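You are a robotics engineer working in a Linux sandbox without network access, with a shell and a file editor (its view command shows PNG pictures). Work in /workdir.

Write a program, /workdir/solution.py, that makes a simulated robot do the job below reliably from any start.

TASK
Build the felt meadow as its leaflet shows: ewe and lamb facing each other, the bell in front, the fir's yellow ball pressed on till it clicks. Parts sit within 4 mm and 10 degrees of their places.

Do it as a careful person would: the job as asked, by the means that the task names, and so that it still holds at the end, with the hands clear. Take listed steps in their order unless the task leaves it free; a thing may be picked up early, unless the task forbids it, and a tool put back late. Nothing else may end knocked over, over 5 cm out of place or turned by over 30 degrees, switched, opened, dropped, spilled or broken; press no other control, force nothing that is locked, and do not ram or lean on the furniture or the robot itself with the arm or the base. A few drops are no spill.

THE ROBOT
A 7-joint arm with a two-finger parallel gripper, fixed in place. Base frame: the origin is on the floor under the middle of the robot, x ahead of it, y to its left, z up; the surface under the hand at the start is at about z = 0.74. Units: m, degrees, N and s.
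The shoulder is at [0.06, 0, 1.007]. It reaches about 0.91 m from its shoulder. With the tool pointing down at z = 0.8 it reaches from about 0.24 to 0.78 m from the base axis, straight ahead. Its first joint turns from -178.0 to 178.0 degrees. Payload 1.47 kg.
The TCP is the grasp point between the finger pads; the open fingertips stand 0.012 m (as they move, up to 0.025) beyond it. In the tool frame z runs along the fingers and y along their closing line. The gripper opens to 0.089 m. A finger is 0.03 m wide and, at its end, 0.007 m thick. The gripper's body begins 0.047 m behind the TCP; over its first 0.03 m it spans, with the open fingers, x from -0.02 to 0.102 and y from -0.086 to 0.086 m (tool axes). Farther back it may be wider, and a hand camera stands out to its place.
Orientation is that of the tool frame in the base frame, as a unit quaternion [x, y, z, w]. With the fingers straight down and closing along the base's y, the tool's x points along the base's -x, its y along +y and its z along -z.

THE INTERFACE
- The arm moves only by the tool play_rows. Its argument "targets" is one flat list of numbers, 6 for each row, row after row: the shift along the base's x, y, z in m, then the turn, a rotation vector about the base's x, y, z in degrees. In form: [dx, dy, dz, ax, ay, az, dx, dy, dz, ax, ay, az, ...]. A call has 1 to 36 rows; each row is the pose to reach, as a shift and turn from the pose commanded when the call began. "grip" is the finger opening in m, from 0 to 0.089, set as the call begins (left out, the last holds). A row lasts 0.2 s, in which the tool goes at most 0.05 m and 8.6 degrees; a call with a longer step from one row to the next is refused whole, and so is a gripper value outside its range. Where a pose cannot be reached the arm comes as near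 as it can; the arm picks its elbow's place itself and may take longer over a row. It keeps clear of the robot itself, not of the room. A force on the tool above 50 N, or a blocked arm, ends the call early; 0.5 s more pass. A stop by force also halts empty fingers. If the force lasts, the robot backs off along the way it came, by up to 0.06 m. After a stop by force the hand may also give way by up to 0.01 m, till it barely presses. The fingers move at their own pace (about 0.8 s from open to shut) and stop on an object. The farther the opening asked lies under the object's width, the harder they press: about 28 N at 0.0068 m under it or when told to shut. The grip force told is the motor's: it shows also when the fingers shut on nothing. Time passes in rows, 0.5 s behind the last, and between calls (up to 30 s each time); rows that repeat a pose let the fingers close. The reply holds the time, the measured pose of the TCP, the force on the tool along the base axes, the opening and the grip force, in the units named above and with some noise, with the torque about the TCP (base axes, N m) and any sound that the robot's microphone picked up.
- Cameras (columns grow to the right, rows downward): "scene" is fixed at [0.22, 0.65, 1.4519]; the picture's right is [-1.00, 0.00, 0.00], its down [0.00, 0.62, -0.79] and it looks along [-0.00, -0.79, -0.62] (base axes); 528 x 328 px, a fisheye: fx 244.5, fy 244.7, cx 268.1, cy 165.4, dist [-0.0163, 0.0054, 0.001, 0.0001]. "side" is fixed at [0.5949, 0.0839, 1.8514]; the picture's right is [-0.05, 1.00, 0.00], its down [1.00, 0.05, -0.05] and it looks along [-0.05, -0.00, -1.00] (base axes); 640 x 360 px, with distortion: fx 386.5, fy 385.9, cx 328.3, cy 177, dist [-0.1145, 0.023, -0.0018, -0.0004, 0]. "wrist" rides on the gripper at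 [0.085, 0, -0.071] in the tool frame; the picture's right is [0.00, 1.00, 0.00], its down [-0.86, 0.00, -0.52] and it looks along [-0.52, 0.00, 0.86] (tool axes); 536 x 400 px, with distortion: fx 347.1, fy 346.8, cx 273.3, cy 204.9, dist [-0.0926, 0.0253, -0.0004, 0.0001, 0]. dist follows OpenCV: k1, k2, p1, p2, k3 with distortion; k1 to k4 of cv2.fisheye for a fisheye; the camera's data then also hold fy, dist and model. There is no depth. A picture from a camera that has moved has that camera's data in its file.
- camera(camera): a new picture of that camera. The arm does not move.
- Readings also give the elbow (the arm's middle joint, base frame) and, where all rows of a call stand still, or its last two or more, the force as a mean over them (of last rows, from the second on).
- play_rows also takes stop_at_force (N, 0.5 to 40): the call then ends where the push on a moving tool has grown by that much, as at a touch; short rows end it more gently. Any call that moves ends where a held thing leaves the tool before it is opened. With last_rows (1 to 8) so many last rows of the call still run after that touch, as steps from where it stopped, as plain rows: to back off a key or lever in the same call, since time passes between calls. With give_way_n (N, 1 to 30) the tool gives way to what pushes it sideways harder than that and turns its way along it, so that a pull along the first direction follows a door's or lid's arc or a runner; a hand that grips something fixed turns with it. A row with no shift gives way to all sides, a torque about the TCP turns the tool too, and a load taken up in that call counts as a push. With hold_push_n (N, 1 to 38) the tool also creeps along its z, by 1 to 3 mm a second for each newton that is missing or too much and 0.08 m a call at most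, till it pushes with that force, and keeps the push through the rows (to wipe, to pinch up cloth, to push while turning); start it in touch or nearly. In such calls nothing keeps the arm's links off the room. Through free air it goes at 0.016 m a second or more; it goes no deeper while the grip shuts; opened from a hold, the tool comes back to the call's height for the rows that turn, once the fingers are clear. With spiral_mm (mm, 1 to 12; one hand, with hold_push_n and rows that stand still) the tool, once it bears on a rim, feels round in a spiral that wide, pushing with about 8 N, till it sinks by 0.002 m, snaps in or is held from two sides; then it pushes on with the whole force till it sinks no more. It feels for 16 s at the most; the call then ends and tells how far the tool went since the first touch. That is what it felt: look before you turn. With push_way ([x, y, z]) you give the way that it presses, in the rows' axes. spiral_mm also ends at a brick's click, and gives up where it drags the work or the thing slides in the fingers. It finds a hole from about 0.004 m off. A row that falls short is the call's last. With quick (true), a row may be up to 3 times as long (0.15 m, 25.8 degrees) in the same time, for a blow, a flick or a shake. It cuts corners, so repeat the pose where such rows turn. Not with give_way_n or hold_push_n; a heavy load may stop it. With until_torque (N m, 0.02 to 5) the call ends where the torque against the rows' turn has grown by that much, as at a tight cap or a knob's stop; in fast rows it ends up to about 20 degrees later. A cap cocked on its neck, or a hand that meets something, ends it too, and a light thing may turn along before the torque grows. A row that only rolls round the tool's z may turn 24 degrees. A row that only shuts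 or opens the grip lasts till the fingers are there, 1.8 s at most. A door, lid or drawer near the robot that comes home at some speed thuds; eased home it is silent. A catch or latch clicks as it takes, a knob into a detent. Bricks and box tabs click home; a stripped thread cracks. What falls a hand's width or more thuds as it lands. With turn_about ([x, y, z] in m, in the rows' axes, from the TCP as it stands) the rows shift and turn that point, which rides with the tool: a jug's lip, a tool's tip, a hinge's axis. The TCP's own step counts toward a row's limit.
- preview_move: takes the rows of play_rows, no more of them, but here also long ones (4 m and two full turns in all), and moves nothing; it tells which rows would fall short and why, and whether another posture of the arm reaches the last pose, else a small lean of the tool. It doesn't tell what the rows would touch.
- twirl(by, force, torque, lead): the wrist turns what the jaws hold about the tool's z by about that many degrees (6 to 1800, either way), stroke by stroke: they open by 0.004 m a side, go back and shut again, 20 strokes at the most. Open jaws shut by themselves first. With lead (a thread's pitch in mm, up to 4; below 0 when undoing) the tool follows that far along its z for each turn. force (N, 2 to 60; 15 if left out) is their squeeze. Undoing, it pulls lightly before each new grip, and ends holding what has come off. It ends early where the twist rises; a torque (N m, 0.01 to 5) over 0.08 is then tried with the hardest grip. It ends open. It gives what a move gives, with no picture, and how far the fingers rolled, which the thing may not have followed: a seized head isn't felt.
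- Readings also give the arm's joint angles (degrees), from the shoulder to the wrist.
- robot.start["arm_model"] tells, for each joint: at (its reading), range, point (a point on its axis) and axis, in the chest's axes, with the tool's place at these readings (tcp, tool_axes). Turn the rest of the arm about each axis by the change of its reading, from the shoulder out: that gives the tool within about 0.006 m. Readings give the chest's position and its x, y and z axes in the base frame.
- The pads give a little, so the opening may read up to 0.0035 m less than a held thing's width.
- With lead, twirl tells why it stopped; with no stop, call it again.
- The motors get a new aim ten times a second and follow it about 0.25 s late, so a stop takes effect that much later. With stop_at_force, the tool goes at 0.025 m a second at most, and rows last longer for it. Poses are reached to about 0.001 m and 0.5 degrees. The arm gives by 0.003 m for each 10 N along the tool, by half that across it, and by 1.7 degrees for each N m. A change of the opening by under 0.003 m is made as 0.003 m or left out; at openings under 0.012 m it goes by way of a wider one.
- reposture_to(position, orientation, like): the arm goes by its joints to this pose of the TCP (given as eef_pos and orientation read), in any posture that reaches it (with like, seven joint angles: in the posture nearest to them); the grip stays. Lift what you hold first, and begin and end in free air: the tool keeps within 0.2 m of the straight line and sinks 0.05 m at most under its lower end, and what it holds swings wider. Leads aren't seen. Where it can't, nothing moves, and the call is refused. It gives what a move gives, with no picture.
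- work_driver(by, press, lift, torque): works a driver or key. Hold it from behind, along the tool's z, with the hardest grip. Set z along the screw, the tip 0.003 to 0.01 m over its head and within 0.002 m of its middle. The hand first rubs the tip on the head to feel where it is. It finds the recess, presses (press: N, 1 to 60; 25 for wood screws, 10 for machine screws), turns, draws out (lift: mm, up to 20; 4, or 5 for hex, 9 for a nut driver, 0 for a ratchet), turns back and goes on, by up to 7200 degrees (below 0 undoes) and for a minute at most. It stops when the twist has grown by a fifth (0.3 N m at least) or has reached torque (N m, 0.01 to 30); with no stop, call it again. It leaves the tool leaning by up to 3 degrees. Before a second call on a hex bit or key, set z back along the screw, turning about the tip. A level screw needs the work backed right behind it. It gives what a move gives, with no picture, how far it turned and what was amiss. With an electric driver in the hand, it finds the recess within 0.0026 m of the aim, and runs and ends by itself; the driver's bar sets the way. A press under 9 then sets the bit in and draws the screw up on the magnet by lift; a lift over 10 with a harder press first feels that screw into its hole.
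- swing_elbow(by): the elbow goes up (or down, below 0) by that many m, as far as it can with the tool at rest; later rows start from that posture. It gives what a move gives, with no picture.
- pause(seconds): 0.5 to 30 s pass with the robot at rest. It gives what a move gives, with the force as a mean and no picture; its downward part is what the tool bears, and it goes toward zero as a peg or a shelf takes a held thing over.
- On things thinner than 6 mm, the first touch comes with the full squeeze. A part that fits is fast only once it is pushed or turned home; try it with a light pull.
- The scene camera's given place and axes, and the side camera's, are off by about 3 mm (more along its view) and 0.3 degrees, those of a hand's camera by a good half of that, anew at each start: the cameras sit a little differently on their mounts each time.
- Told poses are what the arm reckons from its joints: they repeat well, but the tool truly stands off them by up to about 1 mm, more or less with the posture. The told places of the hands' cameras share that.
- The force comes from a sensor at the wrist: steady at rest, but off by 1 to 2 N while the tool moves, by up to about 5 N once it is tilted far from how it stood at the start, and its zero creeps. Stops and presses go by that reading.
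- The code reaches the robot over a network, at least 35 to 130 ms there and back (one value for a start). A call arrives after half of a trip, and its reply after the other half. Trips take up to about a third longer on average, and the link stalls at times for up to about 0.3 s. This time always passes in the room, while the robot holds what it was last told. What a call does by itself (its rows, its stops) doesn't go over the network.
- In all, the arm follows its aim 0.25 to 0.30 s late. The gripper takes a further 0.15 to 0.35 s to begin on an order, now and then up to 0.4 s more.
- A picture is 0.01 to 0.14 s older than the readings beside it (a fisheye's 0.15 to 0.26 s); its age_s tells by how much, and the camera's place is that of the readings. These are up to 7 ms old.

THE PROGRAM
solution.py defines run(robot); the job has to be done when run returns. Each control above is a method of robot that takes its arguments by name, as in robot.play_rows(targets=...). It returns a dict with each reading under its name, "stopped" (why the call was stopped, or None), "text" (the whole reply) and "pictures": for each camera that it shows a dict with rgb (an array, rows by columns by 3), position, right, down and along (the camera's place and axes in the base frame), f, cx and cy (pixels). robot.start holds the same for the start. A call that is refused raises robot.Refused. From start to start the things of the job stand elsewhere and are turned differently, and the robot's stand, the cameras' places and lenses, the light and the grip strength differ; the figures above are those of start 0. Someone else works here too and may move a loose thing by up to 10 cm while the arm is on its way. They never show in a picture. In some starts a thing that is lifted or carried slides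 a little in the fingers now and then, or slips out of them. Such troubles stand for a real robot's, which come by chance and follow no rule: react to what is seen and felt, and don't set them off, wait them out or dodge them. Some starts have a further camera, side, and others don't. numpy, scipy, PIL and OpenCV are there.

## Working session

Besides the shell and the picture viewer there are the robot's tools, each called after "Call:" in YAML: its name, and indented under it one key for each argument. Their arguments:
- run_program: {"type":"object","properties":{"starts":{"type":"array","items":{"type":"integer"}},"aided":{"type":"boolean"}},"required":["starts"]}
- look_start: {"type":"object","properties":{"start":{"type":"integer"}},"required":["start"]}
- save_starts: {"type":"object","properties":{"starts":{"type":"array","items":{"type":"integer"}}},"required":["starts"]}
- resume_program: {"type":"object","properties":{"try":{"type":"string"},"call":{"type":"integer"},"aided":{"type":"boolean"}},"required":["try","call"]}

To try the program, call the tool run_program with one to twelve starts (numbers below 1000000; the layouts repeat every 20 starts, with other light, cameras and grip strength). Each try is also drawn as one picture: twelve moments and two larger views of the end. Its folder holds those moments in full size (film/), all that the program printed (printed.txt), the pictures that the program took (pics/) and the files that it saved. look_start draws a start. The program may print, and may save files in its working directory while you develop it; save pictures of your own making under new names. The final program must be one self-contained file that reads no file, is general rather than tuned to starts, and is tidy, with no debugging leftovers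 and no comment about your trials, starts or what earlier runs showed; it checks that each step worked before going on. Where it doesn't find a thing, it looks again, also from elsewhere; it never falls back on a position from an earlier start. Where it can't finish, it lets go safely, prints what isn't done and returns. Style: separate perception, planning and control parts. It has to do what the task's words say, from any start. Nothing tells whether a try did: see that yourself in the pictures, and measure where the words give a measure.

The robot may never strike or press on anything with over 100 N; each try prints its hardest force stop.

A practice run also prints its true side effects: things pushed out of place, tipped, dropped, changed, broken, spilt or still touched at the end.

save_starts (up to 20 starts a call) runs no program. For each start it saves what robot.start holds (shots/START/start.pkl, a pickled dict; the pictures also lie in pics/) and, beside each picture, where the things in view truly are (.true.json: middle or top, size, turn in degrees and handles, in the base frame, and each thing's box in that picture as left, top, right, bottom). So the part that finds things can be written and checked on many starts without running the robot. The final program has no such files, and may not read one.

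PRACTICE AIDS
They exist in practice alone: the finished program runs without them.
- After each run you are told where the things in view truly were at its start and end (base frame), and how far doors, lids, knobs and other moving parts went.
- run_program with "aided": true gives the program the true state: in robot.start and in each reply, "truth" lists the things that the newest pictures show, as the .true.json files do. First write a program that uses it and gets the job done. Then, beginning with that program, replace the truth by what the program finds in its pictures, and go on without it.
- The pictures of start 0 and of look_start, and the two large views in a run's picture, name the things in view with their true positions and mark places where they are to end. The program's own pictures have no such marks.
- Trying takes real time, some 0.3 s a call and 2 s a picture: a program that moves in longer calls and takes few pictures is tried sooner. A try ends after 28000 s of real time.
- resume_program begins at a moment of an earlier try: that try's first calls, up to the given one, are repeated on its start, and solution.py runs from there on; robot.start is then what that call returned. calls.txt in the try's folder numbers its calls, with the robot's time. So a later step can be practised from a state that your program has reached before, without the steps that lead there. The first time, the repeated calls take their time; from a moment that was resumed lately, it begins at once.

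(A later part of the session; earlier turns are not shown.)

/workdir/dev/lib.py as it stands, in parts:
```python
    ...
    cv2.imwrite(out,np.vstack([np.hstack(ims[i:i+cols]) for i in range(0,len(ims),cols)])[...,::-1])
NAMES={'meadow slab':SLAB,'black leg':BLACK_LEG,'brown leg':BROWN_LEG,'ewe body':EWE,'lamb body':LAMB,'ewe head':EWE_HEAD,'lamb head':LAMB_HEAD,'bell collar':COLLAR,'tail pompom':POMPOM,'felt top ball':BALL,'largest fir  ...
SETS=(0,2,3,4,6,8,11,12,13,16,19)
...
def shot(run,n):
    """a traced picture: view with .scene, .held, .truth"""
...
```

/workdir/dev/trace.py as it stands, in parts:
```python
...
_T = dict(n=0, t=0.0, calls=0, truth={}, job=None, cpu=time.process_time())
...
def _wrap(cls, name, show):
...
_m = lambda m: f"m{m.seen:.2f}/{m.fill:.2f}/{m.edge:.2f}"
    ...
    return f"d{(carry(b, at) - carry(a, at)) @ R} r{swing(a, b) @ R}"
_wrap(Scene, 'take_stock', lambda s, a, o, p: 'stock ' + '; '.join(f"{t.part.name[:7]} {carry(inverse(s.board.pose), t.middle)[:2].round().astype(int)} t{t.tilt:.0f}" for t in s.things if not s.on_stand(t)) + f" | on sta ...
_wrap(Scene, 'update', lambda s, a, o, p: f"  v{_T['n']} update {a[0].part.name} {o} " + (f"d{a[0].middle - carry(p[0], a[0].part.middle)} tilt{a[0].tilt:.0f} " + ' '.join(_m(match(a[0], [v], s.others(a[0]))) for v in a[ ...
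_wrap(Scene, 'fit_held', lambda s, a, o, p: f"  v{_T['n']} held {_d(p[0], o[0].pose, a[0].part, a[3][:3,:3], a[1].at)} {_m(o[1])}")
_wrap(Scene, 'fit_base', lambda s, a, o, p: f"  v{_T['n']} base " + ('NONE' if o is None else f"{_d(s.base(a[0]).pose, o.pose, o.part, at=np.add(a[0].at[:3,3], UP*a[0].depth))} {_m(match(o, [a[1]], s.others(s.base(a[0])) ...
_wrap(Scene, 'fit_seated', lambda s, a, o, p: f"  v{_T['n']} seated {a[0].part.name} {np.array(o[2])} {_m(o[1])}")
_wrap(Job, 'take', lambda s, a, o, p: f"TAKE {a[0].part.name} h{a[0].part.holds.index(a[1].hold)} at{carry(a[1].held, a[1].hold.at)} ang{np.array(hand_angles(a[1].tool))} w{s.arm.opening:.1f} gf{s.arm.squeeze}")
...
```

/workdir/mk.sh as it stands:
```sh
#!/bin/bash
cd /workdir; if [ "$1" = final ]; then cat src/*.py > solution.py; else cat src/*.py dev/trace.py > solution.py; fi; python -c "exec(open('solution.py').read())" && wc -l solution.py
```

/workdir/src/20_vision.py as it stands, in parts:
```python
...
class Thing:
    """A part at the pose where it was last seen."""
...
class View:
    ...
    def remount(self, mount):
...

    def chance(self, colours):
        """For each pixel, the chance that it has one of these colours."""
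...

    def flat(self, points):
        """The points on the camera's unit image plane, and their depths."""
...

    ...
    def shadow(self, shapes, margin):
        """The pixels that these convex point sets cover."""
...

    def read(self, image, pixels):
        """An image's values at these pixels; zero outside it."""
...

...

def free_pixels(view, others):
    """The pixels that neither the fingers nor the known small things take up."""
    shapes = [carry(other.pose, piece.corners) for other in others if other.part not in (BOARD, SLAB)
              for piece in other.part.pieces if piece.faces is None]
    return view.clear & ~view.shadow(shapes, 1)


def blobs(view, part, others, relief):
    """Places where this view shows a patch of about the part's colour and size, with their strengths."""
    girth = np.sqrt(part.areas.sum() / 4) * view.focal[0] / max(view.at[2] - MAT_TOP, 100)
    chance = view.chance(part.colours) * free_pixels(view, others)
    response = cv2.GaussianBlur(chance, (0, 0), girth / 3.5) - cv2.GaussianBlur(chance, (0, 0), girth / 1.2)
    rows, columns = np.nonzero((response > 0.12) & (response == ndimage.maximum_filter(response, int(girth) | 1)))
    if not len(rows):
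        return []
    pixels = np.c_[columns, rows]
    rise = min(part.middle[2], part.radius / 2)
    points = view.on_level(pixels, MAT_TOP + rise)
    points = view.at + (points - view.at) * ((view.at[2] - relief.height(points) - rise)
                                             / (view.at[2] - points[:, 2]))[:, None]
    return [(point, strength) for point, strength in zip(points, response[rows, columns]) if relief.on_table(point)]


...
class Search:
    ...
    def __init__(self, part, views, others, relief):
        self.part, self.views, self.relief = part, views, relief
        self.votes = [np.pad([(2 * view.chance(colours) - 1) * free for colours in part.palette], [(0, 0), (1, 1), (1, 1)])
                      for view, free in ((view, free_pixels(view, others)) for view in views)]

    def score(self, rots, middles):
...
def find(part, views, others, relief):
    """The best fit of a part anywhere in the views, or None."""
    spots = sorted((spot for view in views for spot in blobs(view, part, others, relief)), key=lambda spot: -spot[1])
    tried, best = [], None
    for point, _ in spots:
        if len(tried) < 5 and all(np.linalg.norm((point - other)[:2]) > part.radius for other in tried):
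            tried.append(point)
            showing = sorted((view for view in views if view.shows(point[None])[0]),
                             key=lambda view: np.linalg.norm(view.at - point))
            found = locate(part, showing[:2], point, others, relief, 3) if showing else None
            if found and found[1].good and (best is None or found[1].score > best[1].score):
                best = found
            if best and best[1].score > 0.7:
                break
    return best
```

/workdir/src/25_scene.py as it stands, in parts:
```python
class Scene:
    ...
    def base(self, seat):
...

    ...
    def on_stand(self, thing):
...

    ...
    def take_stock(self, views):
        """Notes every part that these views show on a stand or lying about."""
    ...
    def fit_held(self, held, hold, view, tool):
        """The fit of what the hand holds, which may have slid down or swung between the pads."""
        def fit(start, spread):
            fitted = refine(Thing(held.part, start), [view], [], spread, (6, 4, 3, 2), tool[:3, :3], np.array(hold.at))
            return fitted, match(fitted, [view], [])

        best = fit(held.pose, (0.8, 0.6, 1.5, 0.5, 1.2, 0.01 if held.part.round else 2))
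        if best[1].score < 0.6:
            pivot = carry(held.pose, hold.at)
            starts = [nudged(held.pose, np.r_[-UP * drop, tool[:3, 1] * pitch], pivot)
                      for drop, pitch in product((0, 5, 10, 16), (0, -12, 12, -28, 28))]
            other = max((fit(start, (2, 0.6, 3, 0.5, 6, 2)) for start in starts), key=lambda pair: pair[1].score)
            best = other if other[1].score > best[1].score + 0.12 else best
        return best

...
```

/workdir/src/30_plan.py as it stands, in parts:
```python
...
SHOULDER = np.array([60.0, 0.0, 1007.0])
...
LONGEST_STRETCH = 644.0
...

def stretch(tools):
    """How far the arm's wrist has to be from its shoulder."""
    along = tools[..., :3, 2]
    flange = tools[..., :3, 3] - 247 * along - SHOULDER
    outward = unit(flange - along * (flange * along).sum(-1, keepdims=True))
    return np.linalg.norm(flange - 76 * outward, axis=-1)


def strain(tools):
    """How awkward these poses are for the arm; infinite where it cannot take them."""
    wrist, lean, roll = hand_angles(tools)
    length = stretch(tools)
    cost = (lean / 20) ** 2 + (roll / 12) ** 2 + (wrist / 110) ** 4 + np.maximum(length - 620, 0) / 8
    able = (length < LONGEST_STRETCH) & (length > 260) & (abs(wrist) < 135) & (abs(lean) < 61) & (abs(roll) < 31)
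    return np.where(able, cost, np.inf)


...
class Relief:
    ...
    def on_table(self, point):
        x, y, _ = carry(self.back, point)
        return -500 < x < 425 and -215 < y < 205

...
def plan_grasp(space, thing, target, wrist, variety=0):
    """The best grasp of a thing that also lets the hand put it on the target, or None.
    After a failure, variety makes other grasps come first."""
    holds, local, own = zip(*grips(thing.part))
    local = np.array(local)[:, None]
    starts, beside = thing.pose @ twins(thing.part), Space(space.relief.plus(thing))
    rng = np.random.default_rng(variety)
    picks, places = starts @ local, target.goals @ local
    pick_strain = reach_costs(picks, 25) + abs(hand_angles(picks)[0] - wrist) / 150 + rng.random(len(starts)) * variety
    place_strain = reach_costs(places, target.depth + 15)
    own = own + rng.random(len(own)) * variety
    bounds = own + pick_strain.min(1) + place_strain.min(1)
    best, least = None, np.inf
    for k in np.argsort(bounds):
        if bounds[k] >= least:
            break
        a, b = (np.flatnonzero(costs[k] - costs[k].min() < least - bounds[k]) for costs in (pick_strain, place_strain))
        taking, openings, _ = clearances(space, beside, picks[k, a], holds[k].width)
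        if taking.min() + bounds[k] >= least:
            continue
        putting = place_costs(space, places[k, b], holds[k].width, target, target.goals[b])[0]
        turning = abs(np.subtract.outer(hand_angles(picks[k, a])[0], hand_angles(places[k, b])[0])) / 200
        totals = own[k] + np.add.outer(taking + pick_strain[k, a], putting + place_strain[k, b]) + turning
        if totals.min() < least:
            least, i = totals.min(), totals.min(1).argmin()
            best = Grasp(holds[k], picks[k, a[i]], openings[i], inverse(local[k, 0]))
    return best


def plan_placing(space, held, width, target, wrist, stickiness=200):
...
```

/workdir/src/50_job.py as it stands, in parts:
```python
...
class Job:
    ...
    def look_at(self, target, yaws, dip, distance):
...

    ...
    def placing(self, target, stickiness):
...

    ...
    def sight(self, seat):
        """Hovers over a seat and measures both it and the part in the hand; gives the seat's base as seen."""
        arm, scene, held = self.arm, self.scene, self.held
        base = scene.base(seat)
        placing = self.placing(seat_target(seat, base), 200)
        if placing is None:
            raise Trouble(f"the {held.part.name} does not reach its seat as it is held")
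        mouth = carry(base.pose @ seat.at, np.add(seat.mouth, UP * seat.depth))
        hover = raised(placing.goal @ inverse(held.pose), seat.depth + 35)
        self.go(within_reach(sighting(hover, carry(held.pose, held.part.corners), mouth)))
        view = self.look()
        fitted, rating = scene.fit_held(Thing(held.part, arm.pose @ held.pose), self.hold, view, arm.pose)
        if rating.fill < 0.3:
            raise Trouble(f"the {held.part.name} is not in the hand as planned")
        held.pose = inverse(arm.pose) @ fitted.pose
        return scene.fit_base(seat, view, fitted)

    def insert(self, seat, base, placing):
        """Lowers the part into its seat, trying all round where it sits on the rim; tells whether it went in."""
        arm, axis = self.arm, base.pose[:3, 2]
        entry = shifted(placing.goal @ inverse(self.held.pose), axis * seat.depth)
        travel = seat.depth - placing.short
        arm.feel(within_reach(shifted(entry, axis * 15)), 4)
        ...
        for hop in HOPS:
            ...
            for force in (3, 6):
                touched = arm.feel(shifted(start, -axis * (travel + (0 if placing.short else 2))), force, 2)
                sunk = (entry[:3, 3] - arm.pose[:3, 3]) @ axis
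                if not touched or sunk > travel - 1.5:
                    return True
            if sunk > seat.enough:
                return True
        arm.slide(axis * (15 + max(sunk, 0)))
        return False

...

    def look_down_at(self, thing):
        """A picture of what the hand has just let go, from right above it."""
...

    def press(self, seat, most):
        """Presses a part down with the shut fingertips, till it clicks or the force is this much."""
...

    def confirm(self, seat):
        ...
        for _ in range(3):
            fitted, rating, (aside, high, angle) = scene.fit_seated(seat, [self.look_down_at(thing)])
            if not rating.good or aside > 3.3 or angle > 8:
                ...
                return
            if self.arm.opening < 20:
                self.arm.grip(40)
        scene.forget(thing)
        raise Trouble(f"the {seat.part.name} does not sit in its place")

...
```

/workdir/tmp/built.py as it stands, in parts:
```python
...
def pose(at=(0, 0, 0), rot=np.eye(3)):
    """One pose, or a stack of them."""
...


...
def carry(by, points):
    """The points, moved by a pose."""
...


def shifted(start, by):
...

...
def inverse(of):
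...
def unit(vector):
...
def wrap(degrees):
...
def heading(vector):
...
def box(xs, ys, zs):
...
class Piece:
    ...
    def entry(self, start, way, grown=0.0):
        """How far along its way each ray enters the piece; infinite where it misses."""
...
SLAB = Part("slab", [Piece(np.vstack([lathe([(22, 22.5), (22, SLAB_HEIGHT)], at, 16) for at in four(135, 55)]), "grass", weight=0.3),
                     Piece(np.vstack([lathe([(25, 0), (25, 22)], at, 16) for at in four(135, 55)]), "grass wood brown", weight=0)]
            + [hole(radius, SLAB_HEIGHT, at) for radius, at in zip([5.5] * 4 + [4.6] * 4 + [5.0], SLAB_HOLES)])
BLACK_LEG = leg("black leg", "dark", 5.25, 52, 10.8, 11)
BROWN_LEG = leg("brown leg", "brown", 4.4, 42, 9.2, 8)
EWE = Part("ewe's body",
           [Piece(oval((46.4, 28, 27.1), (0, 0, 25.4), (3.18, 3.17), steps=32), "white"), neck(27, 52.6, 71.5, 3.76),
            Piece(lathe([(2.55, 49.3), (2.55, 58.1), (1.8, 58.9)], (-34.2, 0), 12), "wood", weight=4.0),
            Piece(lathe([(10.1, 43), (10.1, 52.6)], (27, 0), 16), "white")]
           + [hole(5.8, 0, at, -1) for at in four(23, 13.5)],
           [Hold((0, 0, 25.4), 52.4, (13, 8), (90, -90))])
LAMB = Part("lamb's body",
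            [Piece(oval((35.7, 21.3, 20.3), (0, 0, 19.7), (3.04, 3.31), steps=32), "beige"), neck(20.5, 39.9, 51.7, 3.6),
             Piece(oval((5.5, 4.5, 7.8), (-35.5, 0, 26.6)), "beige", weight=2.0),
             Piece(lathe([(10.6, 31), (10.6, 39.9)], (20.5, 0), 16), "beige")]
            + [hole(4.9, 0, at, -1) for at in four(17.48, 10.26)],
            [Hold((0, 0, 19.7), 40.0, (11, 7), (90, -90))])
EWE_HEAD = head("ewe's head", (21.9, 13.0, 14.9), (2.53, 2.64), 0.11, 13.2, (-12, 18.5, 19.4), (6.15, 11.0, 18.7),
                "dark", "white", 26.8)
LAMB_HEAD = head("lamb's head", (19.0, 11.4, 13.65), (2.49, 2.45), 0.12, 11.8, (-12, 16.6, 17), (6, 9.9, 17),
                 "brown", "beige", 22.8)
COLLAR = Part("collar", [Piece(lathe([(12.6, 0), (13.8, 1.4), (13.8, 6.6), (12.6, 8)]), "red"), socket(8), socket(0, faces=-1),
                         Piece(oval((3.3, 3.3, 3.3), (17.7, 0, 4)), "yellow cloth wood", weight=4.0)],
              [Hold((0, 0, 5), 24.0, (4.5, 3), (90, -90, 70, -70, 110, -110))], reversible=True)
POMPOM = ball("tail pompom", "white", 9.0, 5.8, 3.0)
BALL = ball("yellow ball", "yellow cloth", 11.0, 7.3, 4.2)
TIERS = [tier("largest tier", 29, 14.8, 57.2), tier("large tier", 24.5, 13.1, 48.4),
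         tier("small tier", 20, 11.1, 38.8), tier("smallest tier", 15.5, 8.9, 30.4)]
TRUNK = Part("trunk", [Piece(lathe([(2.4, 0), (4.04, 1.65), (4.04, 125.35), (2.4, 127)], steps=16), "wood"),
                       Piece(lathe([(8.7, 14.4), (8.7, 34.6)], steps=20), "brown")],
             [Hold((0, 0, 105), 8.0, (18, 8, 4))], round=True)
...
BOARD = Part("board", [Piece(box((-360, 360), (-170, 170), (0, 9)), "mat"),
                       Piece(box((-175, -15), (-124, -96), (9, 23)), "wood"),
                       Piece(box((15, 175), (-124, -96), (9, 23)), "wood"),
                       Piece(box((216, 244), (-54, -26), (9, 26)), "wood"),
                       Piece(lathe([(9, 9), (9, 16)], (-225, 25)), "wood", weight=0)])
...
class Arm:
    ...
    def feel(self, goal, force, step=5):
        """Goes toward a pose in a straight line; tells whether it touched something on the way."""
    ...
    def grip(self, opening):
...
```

View /workdir/tmp/a.png

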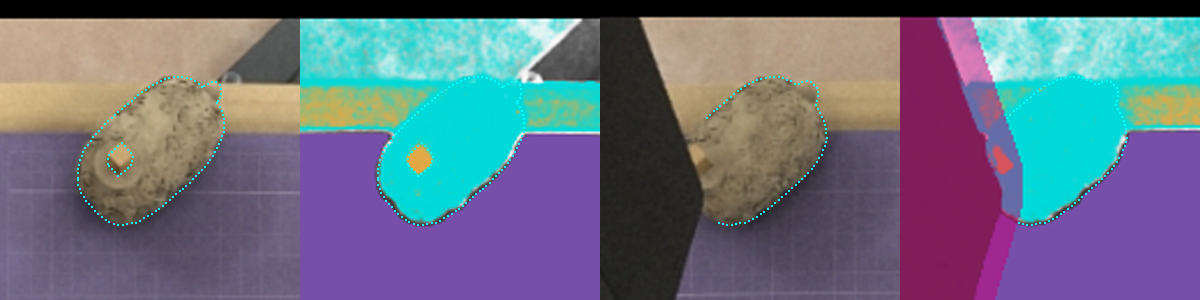

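```bash
cd /workdir; python - <<'E'
s=open('src/20_vision.py').read()
s=s.replace('''def free_pixels(view, others):
    """The pixels that neither the fingers nor the known small things take up."""
    shapes = [carry(other.pose, piece.corners) for other in others if other.part not in (BOARD, SLAB)
              for piece in other.part.pieces if piece.faces is None]
    return view.clear & ~view.shadow(shapes, 1)
''','''def trust(view, others):
    """How much a pixel's colour tells: nothing on the fingers and on known things, and little beside the
    board, where bench and floor have colours like the parts'."""
    shapes = [carry(other.pose, piece.corners) for other in others if other.part not in (BOARD, SLAB)
              for piece in other.part.pieces if piece.faces is None]
    board = next(other for other in others if other.part is BOARD)
    tiles = [carry(board.pose, box((x, x + 90), (y, y + 85), (9,))) for x in range(-360, 360, 90) for y in range(-170, 170, 85)]
    on_board = view.shadow([tile for tile in tiles if np.abs(view.flat(tile)[0]).max() < 3], 0)
    return np.where(on_board, 1, 0.3).astype(np.float32) * (view.clear & ~view.shadow(shapes, 1))
''')
s=s.replace("view.chance(part.colours) * free_pixels(view, others)","view.chance(part.colours) * trust(view, others)")
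s=s.replace("(response > 0.12) &","(response > 0.08) &")
s=s.replace('''        self.votes = [np.pad([(2 * view.chance(colours) - 1) * free for colours in part.palette], [(0, 0), (1, 1), (1, 1)])
                      for view, free in ((view, free_pixels(view, others)) for view in views)]
''','''        self.votes = []
        for view in views:
            votes, weight = np.array([2 * view.chance(colours) - 1 for colours in part.palette]), trust(view, others)
            self.votes.append(np.pad(votes * np.where(votes > 0, weight, weight > 0), [(0, 0), (1, 1), (1, 1)]))
''')
s=s.replace("if len(tried) < 5 and all(np.linalg.norm((point - other)[:2]) > part.radius for other in tried):","if len(tried) < 6 and all(np.linalg.norm((point - other)[:2]) > 0.6 * part.radius for other in tried):")
open('src/20_vision.py','w').write(s)

s=open('src/30_plan.py').read()
s=s.replace("return -500 < x < 425 and -215 < y < 205","return -500 < x < 425 and -190 < y < 205")
s=s.replace("(length > 260)","(np.linalg.norm((tools[..., :3, 3] - 247 * tools[..., :3, 2] - SHOULDER)[..., :2], axis=-1) > 200)")
s=s.replace('''    able = (length < LONGEST_STRETCH) & (np.linalg.norm((tools[..., :3, 3] - 247 * tools[..., :3, 2] - SHOULDER)[..., :2], axis=-1) > 200) & (abs(wrist) < 135) & (abs(lean) < 61) & (abs(roll) < 31)
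''','''    clear = np.linalg.norm(flange(tools)[..., :2], axis=-1) > 200
    able = clear & (length < LONGEST_STRETCH) & (abs(wrist) < 135) & (abs(lean) < 61) & (abs(roll) < 31)
''')
s=s.replace('''def stretch(tools):
    """How far the arm's wrist has to be from its shoulder."""
    along = tools[..., :3, 2]
    flange = tools[..., :3, 3] - 247 * along - SHOULDER
    outward = unit(flange - along * (flange * along).sum(-1, keepdims=True))
    return np.linalg.norm(flange - 76 * outward, axis=-1)
''','''def flange(tools):
    """Where the hand joins the arm, seen from the shoulder."""
    return tools[..., :3, 3] - 247 * tools[..., :3, 2] - SHOULDER


def stretch(tools):
    """How far the arm's wrist has to be from its shoulder."""
    along, end = tools[..., :3, 2], flange(tools)
    outward = unit(end - along * (end * along).sum(-1, keepdims=True))
    return np.linalg.norm(end - 76 * outward, axis=-1)
''')
open('src/30_plan.py','w').write(s)

s=open('src/25_scene.py').read()
a=s.index("        if best[1].score < 0.6:"); b=s.index("        return best\n\n    def fit_seated")
s=s[:a]+s[b:]
open('src/25_scene.py','w').write(s)

s=open('src/50_job.py').read()
s=s.replace('''                touched = arm.feel(shifted(start, -axis * (travel + (0 if placing.short else 2))), force, 2)
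                sunk = (entry[:3, 3] - arm.pose[:3, 3]) @ axis
                if not touched or sunk > travel - 1.5:
                    return True
            if sunk > seat.enough:
                return True
''','''                touched = arm.feel(shifted(start, -axis * (travel + (0 if placing.short else 6))), force, 2)
                sunk = (entry[:3, 3] - arm.pose[:3, 3]) @ axis
                if sunk > travel - 1.5:
                    break
            if sunk > seat.enough:
                if touched or placing.short:
                    return True
                break
''')
a=s.index("    def look_down_at"); b=s.index("    def press(")
s=s[:a]+'''    def look_across(self, thing):
        """A picture of a thing from one side of where the camera is now."""
        yaw = heading(-self.arm.aim[:3, 0])
        return self.look_at(thing.middle, [yaw + 60, yaw - 60], 58, 180)

'''+s[b:]
s=s.replace("[self.look_down_at(thing)]","[self.look_across(thing)]")
s=s.replace('''            if self.arm.opening < 20:
                self.arm.grip(40)
''','')
s=s.replace("if rating.fill < 0.3:","if rating.fill < 0.2:")
open('src/50_job.py','w').write(s)

s=open('dev/trace.py').read()
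s=s.replace('''{_m(o[1])}")
_wrap(Scene, 'fit_base\'''','''{_m(o[1])} {_vs(o[0], a[3])}")
_wrap(Scene, 'fit_base\'''')
s=s.replace('''_wrap(Scene, 'take_stock\'''','''_N = {'black leg':BLACK_LEG,'brown leg':BROWN_LEG,'ewe body':EWE,'lamb body':LAMB,'ewe head':EWE_HEAD,'lamb head':LAMB_HEAD,'bell collar':COLLAR,'tail pompom':POMPOM,'felt top ball':BALL,'largest fir tier':TIERS[0],'large fir tier':TIERS[1],'small fir tier':TIERS[2],'smallest fir tier':TIERS[3],'fir trunk':TRUNK}
def _vs(thing, tool=np.eye(4)):
    c = carry(thing.pose, (thing.part.corners.min(0) + thing.part.corners.max(0)) / 2)
    T = [t for t in _T['truth'] if _N.get(t['name']) is thing.part]
    if not T: return ''
    t = min(T, key=lambda t: np.linalg.norm(np.array(t['centre']) * 1000 - c))
    return f"TRUE{(np.array(t['centre']) * 1000 - c) @ tool[:3, :3]} tilt{t.get('tilt')}" + ('' if thing.part.round else f" yaw{wrap(t['yaw'] - heading(thing.pose[:3, 0])):.0f}")
_wrap(Scene, 'take_stock\'''',1)
s=s.replace('''{np.array(o[2])} {_m(o[1])}")''','''{np.array(o[2])} {_m(o[1])} {_vs(Thing(a[0].part, s.base(a[0]).pose @ a[0].at))}")''')
s=s.replace('''for v in a[1]) if o else ''))''','''for v in a[1]) + ' ' + _vs(a[0]) if o else ''))''')
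open('dev/trace.py','w').write(s)
E
cat > tmp/d2.py <<'E'
exec(open('/workdir/dev/lib.py').read())
for run,a,b in (('019_start9',4,12),('019_start3',3,11)):
    sc=shot(run,b).scene; V=[shot(run,n) for n in range(a,b)]
    for v in V: v.remount(sc.mount)
    t=time.time(); sc.take_stock(V); print([(t.part.name,carry(inverse(sc.board.pose),t.middle)[:2].round().tolist(),round(t.tilt)) for t in sc.things if not sc.on_stand(t)],time.time()-t)
E
python tmp/d2.py; ./mk.sh
```

```text
[("ewe's body", [-316.0, 113.0], 0), ("lamb's body", [284.0, -152.0], 0), ('largest tier', [310.0, 35.0], 0), ('large tier', [234.0, 117.0], 0), ("ewe's head", [-296.0, 24.0], 0), ("lamb's head", [-354.0, -58.0], 0), ('small tier', [345.0, 113.0], 0), ('smallest tier', [228.0, 35.0], 0), ('yellow ball', [326.0, -46.0], 0), ('tail pompom', [-181.0, 130.0], 0)] 6.161484479904175
[("ewe's body", [-325.0, 130.0], 0), ("lamb's body", [321.0, -136.0], 0), ('largest tier', [311.0, 36.0], 0), ('large tier', [225.0, 121.0], 0), ("ewe's head", [-376.0, -14.0], 52), ("lamb's head", [-341.0, -104.0], 7), ('small tier', [291.0, 132.0], 0), ('smallest tier', [101.0, -54.0], 0), ('yellow ball', [310.0, -45.0], 0), ('tail pompom', [-251.0, -14.0], 0)] 7.570753335952759
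1801 solution.py
```

Call:
run_program:
  starts: [29,69,2,4,11,16]
  aided: true

```text
start 29: the program ran to its end; ended at 654 s after 409 calls; force stops 3, the hardest at 60 N; side effects: none; picture: runs/020_start29/film.png
truly, at the start (base frame, m): meadow slab middle [0.429, -0.088, 0.761], turned 89.0 degrees; black leg middle [0.32, 0.081, 0.779], turned -90.0 degrees; black leg middle [0.32, 0.037, 0.779], turned -90.0 degrees; black leg middle [0.32, -0.007, 0.779], turned -90.0 degrees; black leg middle [0.32, -0.051, 0.779], turned -90.0 degrees; ewe body middle [0.543, 0.236, 0.785], turned -103.0 degrees; ewe head middle [0.453, 0.216, 0.763], turned -102.0 degrees; bell collar middle [0.456, 0.14, 0.76], turned -80.0 degrees; tail pompom middle [0.56, 0.101, 0.757], turned -142.0 degrees; brown leg middle [0.32, -0.109, 0.774], turned -90.0 degrees; lamb body middle [0.276, -0.363, 0.775], turned -48.0 degrees; lamb head middle [0.371, 0.274, 0.761], turned 118.0 degrees; fir trunk middle [0.39, -0.31, 0.816], turned -90.0 degrees; largest fir tier middle [0.465, -0.39, 0.759], turned -90.0 degrees; large fir tier middle [0.547, -0.315, 0.759], turned -117.0 degrees; small fir tier middle [0.543, -0.426, 0.759], turned 30.0 degrees
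truly, at the end (base frame, m): meadow slab middle [0.429, -0.088, 0.761], turned 89.0 degrees; black leg middle [0.42, -0.201, 0.785], turned -136.0 degrees; black leg middle [0.394, -0.201, 0.785], turned -106.0 degrees; black leg middle [0.421, -0.155, 0.785], turned -106.0 degrees; black leg middle [0.394, -0.155, 0.785], turned -106.0 degrees; ewe body middle [0.408, -0.179, 0.838], turned 89.0 degrees; ewe head middle [0.453, 0.216, 0.763], turned -102.0 degrees; bell collar middle [0.456, 0.14, 0.76], turned -80.0 degrees; tail pompom middle [0.328, -0.304, 0.757], turned 78.0 degrees; brown leg middle [0.48, -0.036, 0.78], turned -59.0 degrees; brown leg middle [0.46, -0.036, 0.78], turned -78.0 degrees; lamb body middle [0.47, -0.051, 0.818], turned -91.0 degrees; lamb head middle [0.371, 0.274, 0.761], turned 118.0 degrees; fir trunk middle [0.397, -0.317, 0.816], turned -80.0 degrees; largest fir tier middle [0.465, -0.39, 0.759], turned -90.0 degrees; large fir tier middle [0.547, -0.315, 0.759], turned -117.0 degrees
Trouble with the tail pompom: stopped in row 1: the held thing left the tool; the commanded pose is now the measured one
Trouble with the tail pompom: the tail pompom is not in the hand as planned
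Trouble with the tail pompom: the tail pompom is not in the hand as planned
Trouble with the tail pompom: stopped in row 3: the held thing left the tool; the commanded pose is now the measured one
Trouble with the tail pompom: the tail pompom is not where it was
Trouble with the tail pompom: the tail pompom is not where it was
Trouble with the tail pompom: the tail pompom is not where it was
Trouble with the tail pompom: the tail pompom is not in the hand as planned
Not done: tail pompom, collar, ewe's head, lamb's head, trunk, largest tier, large tier, small tier, smallest tier, yellow ball
[654s c409] END cpu 47

start 69: the program ran to its end; ended at 560 s after 360 calls; force stops 0; side effects: none; picture: runs/020_start69/film.png
truly, at the start (base frame, m): meadow slab middle [0.429, -0.088, 0.761], turned 89.0 degrees; black leg middle [0.32, 0.081, 0.779], turned -90.0 degrees; black leg middle [0.32, 0.037, 0.779], turned -90.0 degrees; black leg middle [0.32, -0.007, 0.779], turned -90.0 degrees; black leg middle [0.32, -0.051, 0.779], turned -90.0 degrees; ewe body middle [0.543, 0.236, 0.785], turned -103.0 degrees; ewe head middle [0.453, 0.216, 0.763], turned -102.0 degrees; bell collar middle [0.456, 0.14, 0.76], turned -80.0 degrees; tail pompom middle [0.56, 0.101, 0.757], turned -142.0 degrees; brown leg middle [0.32, -0.109, 0.774], turned -90.0 degrees; brown leg middle [0.32, -0.153, 0.774], turned -90.0 degrees; brown leg middle [0.32, -0.197, 0.774], turned -90.0 degrees; brown leg middle [0.32, -0.241, 0.774], turned -90.0 degrees; lamb body middle [0.276, -0.363, 0.775], turned -48.0 degrees; lamb head middle [0.371, 0.274, 0.761], turned 118.0 degrees; fir trunk middle [0.39, -0.31, 0.816], turned -90.0 degrees
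truly, at the end (base frame, m): meadow slab middle [0.429, -0.088, 0.761], turned 89.0 degrees; black leg middle [0.421, -0.201, 0.785], turned -135.0 degrees; black leg middle [0.393, -0.201, 0.785], turned -104.0 degrees; black leg middle [0.421, -0.155, 0.785], turned -105.0 degrees; black leg middle [0.394, -0.155, 0.785], turned -103.0 degrees; ewe body middle [0.408, -0.178, 0.838], turned 89.0 degrees; ewe head middle [0.453, 0.216, 0.763], turned -102.0 degrees; bell collar middle [0.456, 0.14, 0.76], turned -80.0 degrees; tail pompom middle [0.397, -0.261, 0.757], turned -152.0 degrees; brown leg middle [0.48, -0.071, 0.78], turned -77.0 degrees; brown leg middle [0.459, -0.071, 0.78], turned -78.0 degrees; brown leg middle [0.48, -0.036, 0.78], turned -60.0 degrees; brown leg middle [0.46, -0.036, 0.78], turned -78.0 degrees; lamb body middle [0.47, -0.051, 0.818], turned -91.0 degrees; lamb head middle [0.371, 0.274, 0.761], turned 118.0 degrees; fir trunk middle [0.39, -0.31, 0.816], turned -90.0 degrees
ped in row 1: the held thing left the tool; the commanded pose is now the measured one
Trouble with the tail pompom: stopped in row 1: the held thing left the tool; the commanded pose is now the measured one
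Trouble with the tail pompom: stopped in row 7: the held thing left the tool; the commanded pose is now the measured one
Trouble with the tail pompom: there is no way to grip the tail pompom
Trouble with the tail pompom: there is no way to grip the tail pompom
Trouble with the tail pompom: there is no way to grip the tail pompom
Trouble with the tail pompom: there is no way to grip the tail pompom
Trouble with the tail pompom: there is no way to grip the tail pompom
Trouble with the tail pompom: there is no way to grip the tail pompom
Not done: tail pompom, collar, ewe's head, lamb's head, trunk, largest tier, large tier, small tier, smallest tier, yellow ball
[560s c360] END cpu 66

start 2: the program ran to its end; ended at 580 s after 359 calls; force stops 0; side effects: none; picture: runs/020_start2/film.png
truly, at the start (base frame, m): meadow slab middle [0.53, 0.417, 0.761], turned -45.0 degrees; black leg middle [0.31, 0.425, 0.779], turned -45.0 degrees; black leg middle [0.341, 0.394, 0.779], turned -45.0 degrees; black leg middle [0.373, 0.363, 0.779], turned -45.0 degrees; black leg middle [0.404, 0.332, 0.779], turned -45.0 degrees; ewe body middle [0.424, 0.62, 0.785], turned -120.0 degrees; ewe head middle [0.291, 0.715, 0.76], turned 139.0 degrees; bell collar middle [0.364, 0.563, 0.76], turned -35.0 degrees; tail pompom middle [0.329, 0.459, 0.757], turned -53.0 degrees; brown leg middle [0.445, 0.291, 0.774], turned -45.0 degrees; brown leg middle [0.476, 0.26, 0.774], turned -45.0 degrees; brown leg middle [0.507, 0.229, 0.774], turned -45.0 degrees; brown leg middle [0.538, 0.197, 0.774], turned -45.0 degrees; lamb body middle [0.66, 0.065, 0.775], turned -101.0 degrees; lamb head middle [0.298, 0.512, 0.761], turned 138.0 degrees; fir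 trunk middle [0.636, 0.198, 0.816], turned -45.0 degrees
truly, at the end (base frame, m): meadow slab middle [0.53, 0.418, 0.761], turned -45.0 degrees; black leg middle [0.455, 0.502, 0.785], turned -58.0 degrees; black leg middle [0.474, 0.522, 0.785], turned -45.0 degrees; black leg middle [0.487, 0.469, 0.785], turned -46.0 degrees; black leg middle [0.507, 0.488, 0.785], turned -30.0 degrees; ewe body middle [0.481, 0.495, 0.838], turned -45.0 degrees; ewe head middle [0.291, 0.715, 0.76], turned 139.0 degrees; bell collar middle [0.364, 0.563, 0.76], turned -35.0 degrees; tail pompom middle [0.457, 0.52, 0.86], turned -67.0 degrees; brown leg middle [0.522, 0.384, 0.78], turned -33.0 degrees; brown leg middle [0.547, 0.359, 0.78], turned -43.0 degrees; lamb body middle [0.529, 0.362, 0.818], turned 134.0 degrees; lamb head middle [0.298, 0.512, 0.761], turned 138.0 degrees; fir trunk middle [0.636, 0.198, 0.816], turned -45.0 degrees; largest fir tier middle [0.746, 0.195, 0.759], turned -45.0 degrees; large fir tier middle [0.764, 0.315, 0.759], turned -79.0 degrees
Trouble with the tail pompom: the tail pompom does not sit in its place
Trouble with the tail pompom: the tail pompom is not where it was
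Trouble with the tail pompom: the tail pompom is not where it was
Trouble with the tail pompom: the tail pompom is not where it was
Trouble with the tail pompom: the grip on the tail pompom is not as planned
Trouble with the tail pompom: there is no way to grip the tail pompom
Trouble with the tail pompom: the tail pompom is not where it was
Trouble with the tail pompom: the tail pompom is not where it was
Trouble with the tail pompom: the tail pompom is not where it was
Not done: tail pompom, collar, ewe's head, lamb's head, trunk, largest tier, large tier, small tier, smallest tier, yellow ball
[580s c359] END cpu 53

start 4: the program ran to its end; ended at 1113 s after 722 calls; force stops 0; side effects: none; picture: runs/020_start4/film.png
truly, at the start (base frame, m): meadow slab middle [0.46, 0.276, 0.761], turned -45.0 degrees; black leg middle [0.24, 0.284, 0.779], turned -45.0 degrees; black leg middle [0.271, 0.253, 0.779], turned -45.0 degrees; black leg middle [0.302, 0.221, 0.779], turned -45.0 degrees; black leg middle [0.333, 0.19, 0.779], turned -45.0 degrees; ewe body middle [0.284, 0.569, 0.785], turned -19.0 degrees; ewe head middle [0.176, 0.529, 0.756], turned 41.0 degrees; bell collar middle [0.294, 0.422, 0.76], turned -35.0 degrees; tail pompom middle [0.29, 0.364, 0.757], turned -8.0 degrees; brown leg middle [0.374, 0.149, 0.774], turned -45.0 degrees; brown leg middle [0.405, 0.118, 0.774], turned -45.0 degrees; brown leg middle [0.436, 0.087, 0.774], turned -45.0 degrees; brown leg middle [0.467, 0.056, 0.774], turned -45.0 degrees; lamb body middle [0.571, -0.115, 0.775], turned 66.0 degrees; lamb head middle [0.207, 0.339, 0.761], turned -60.0 degrees; fir trunk middle [0.566, 0.057, 0.816], turned -45.0 degrees
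truly, at the end (base frame, m): meadow slab middle [0.459, 0.276, 0.761], turned -45.0 degrees; black leg middle [0.384, 0.36, 0.785], turned -59.0 degrees; black leg middle [0.403, 0.38, 0.785], turned -47.0 degrees; black leg middle [0.416, 0.328, 0.785], turned -49.0 degrees; black leg middle [0.436, 0.348, 0.785], turned -11.0 degrees; ewe body middle [0.41, 0.354, 0.838], turned -44.0 degrees; ewe head middle [0.436, 0.329, 0.877], turned -42.0 degrees; bell collar middle [0.432, 0.332, 0.859], turned -44.0 degrees; tail pompom middle [0.385, 0.377, 0.86], turned -7.0 degrees; brown leg middle [0.451, 0.243, 0.78], turned -34.0 degrees; brown leg middle [0.461, 0.204, 0.78], turned -33.0 degrees; brown leg middle [0.476, 0.218, 0.78], turned -33.0 degrees; lamb body middle [0.458, 0.221, 0.818], turned 135.0 degrees; lamb head middle [0.435, 0.245, 0.844], turned 134.0 degrees; fir trunk middle [0.564, 0.222, 0.822], turned -27.0 degrees; largest fir tier middle [0.563, 0.222, 0.805], turned -19.0 degrees
Trouble with the tail pompom: the grip on the tail pompom is not as planned
Trouble with the tail pompom: the tail pompom is not in the hand as planned
Trouble with the collar: the grip on the collar is not as planned
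Trouble with the collar: the grip on the collar is not as planned
Trouble with the collar: the grip on the collar is not as planned
Trouble with the collar: the collar does not go in
The meadow is built.
[1113s c722] END cpu 71

start 11: the program ran to its end; ended at 2030 s after 1392 calls; force stops 0; side effects: none; picture: runs/020_start11/film.png
truly, at the start (base frame, m): meadow slab middle [0.566, 0.382, 0.761], turned -45.0 degrees; black leg middle [0.346, 0.39, 0.779], turned -45.0 degrees; black leg middle [0.377, 0.359, 0.779], turned -45.0 degrees; black leg middle [0.408, 0.328, 0.779], turned -45.0 degrees; black leg middle [0.439, 0.296, 0.779], turned -45.0 degrees; ewe body middle [0.42, 0.626, 0.785], turned -37.0 degrees; ewe head middle [0.234, 0.55, 0.763], turned -40.0 degrees; bell collar middle [0.4, 0.528, 0.76], turned -35.0 degrees; tail pompom middle [0.346, 0.586, 0.757], turned 24.0 degrees; brown leg middle [0.48, 0.255, 0.774], turned -45.0 degrees; brown leg middle [0.511, 0.224, 0.774], turned -45.0 degrees; brown leg middle [0.542, 0.193, 0.774], turned -45.0 degrees; brown leg middle [0.573, 0.162, 0.774], turned -45.0 degrees; lamb body middle [0.644, 0.048, 0.775], turned -2.0 degrees; lamb head middle [0.331, 0.498, 0.761], turned -22.0 degrees; fir trunk middle [0.672, 0.163, 0.816], turned -45.0 degrees
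truly, at the end (base frame, m): meadow slab middle [0.566, 0.383, 0.761], turned -45.0 degrees; black leg middle [0.489, 0.467, 0.785], turned -58.0 degrees; black leg middle [0.508, 0.486, 0.785], turned -31.0 degrees; black leg middle [0.523, 0.435, 0.785], turned -45.0 degrees; black leg middle [0.541, 0.454, 0.785], turned -48.0 degrees; ewe body middle [0.421, 0.626, 0.785], turned -37.0 degrees; ewe head middle [0.234, 0.55, 0.763], turned -40.0 degrees; bell collar middle [0.4, 0.528, 0.76], turned -35.0 degrees; tail pompom middle [0.346, 0.586, 0.757], turned 24.0 degrees; brown leg middle [0.543, 0.335, 0.78], turned -32.0 degrees; brown leg middle [0.253, 0.475, 0.77], turned -49.0 degrees; brown leg middle [0.29, 0.43, 0.77], turned 28.0 degrees; brown leg middle [0.627, 0.12, 0.77], turned 140.0 degrees; lamb body middle [0.645, 0.049, 0.775], turned -2.0 degrees; lamb head middle [0.331, 0.498, 0.761], turned -22.0 degrees; fir trunk middle [0.672, 0.163, 0.816], turned -45.0 degrees
Trouble with the brown leg: the brown leg does not sit in its place
Trouble with the brown leg: the brown leg does not go in
Trouble with the brown leg: the brown leg does not go in
Trouble with the brown leg: the brown leg does not go in
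Trouble with the brown leg: the brown leg is not in the hand as planned
Trouble with the brown leg: the brown leg does not go in
Trouble with the brown leg: the brown leg does not go in
Trouble with the brown leg: the brown leg does not go in
Trouble with the brown leg: the brown leg does not go in
Not done: brown leg, brown leg, brown leg, brown leg, ewe's body, lamb's body, tail pompom, collar, ewe's head, lamb's head, trunk, largest tier, large tier, small tier, smallest tier, yellow ball
[2030s c1392] END cpu 53

start 16: the program ran to its end; ended at 536 s after 354 calls; force stops 0; side effects: none; picture: runs/020_start16/film.png
truly, at the start (base frame, m): meadow slab middle [0.53, 0.347, 0.761], turned -45.0 degrees; black leg middle [0.31, 0.354, 0.779], turned -45.0 degrees; black leg middle [0.341, 0.323, 0.779], turned -45.0 degrees; black leg middle [0.373, 0.292, 0.779], turned -45.0 degrees; black leg middle [0.404, 0.261, 0.779], turned -45.0 degrees; ewe body middle [0.36, 0.634, 0.785], turned 103.0 degrees; ewe head middle [0.309, 0.544, 0.763], turned -57.0 degrees; bell collar middle [0.364, 0.492, 0.76], turned -35.0 degrees; tail pompom middle [0.22, 0.467, 0.757], turned -170.0 degrees; brown leg middle [0.538, 0.127, 0.774], turned -45.0 degrees; lamb body middle [0.65, -0.056, 0.773], turned 10.0 degrees; lamb head middle [0.278, 0.437, 0.761], turned -136.0 degrees; fir trunk middle [0.636, 0.128, 0.816], turned -45.0 degrees; largest fir tier middle [0.746, 0.124, 0.759], turned -45.0 degrees; large fir tier middle [0.512, 0.061, 0.758], turned -165.0 degrees; small fir tier middle [0.844, 0.172, 0.759], turned -91.0 degrees
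truly, at the end (base frame, m): meadow slab middle [0.53, 0.347, 0.761], turned -45.0 degrees; black leg middle [0.455, 0.431, 0.785], turned -60.0 degrees; black leg middle [0.474, 0.45, 0.785], turned -32.0 degrees; black leg middle [0.488, 0.399, 0.785], turned -46.0 degrees; black leg middle [0.506, 0.418, 0.785], turned -32.0 degrees; ewe body middle [0.481, 0.424, 0.838], turned -44.0 degrees; ewe head middle [0.309, 0.544, 0.763], turned -57.0 degrees; bell collar middle [0.364, 0.492, 0.76], turned -35.0 degrees; tail pompom middle [0.22, 0.467, 0.757], turned -170.0 degrees; lamb body middle [0.592, 0.061, 0.775], turned 15.0 degrees; lamb head middle [0.278, 0.437, 0.761], turned -136.0 degrees; fir trunk middle [0.636, 0.128, 0.816], turned -45.0 degrees; largest fir tier middle [0.746, 0.124, 0.759], turned -45.0 degrees; large fir tier middle [0.512, 0.061, 0.758], turned -165.0 degrees; small fir tier middle [0.844, 0.172, 0.759], turned -91.0 degrees; smallest fir tier middle [0.686, 0.217, 0.759], turned -45.0 degrees
Trouble with the lamb's body: the lamb's body is not where it was
Trouble with the lamb's body: the lamb's body is not where it was
Trouble with the lamb's body: the lamb's body is not where it was
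Trouble with the lamb's body: the lamb's body is not where it was
Trouble with the lamb's body: the lamb's body is not where it was
Trouble with the lamb's body: the lamb's body is not where it was
Trouble with the lamb's body: the lamb's body is not where it was
Trouble with the lamb's body: the lamb's body is not where it was
Not done: lamb's body, tail pompom, collar, ewe's head, lamb's head, trunk, largest tier, large tier, small tier, smallest tier, yellow ball
[536s c354] END cpu 71
```

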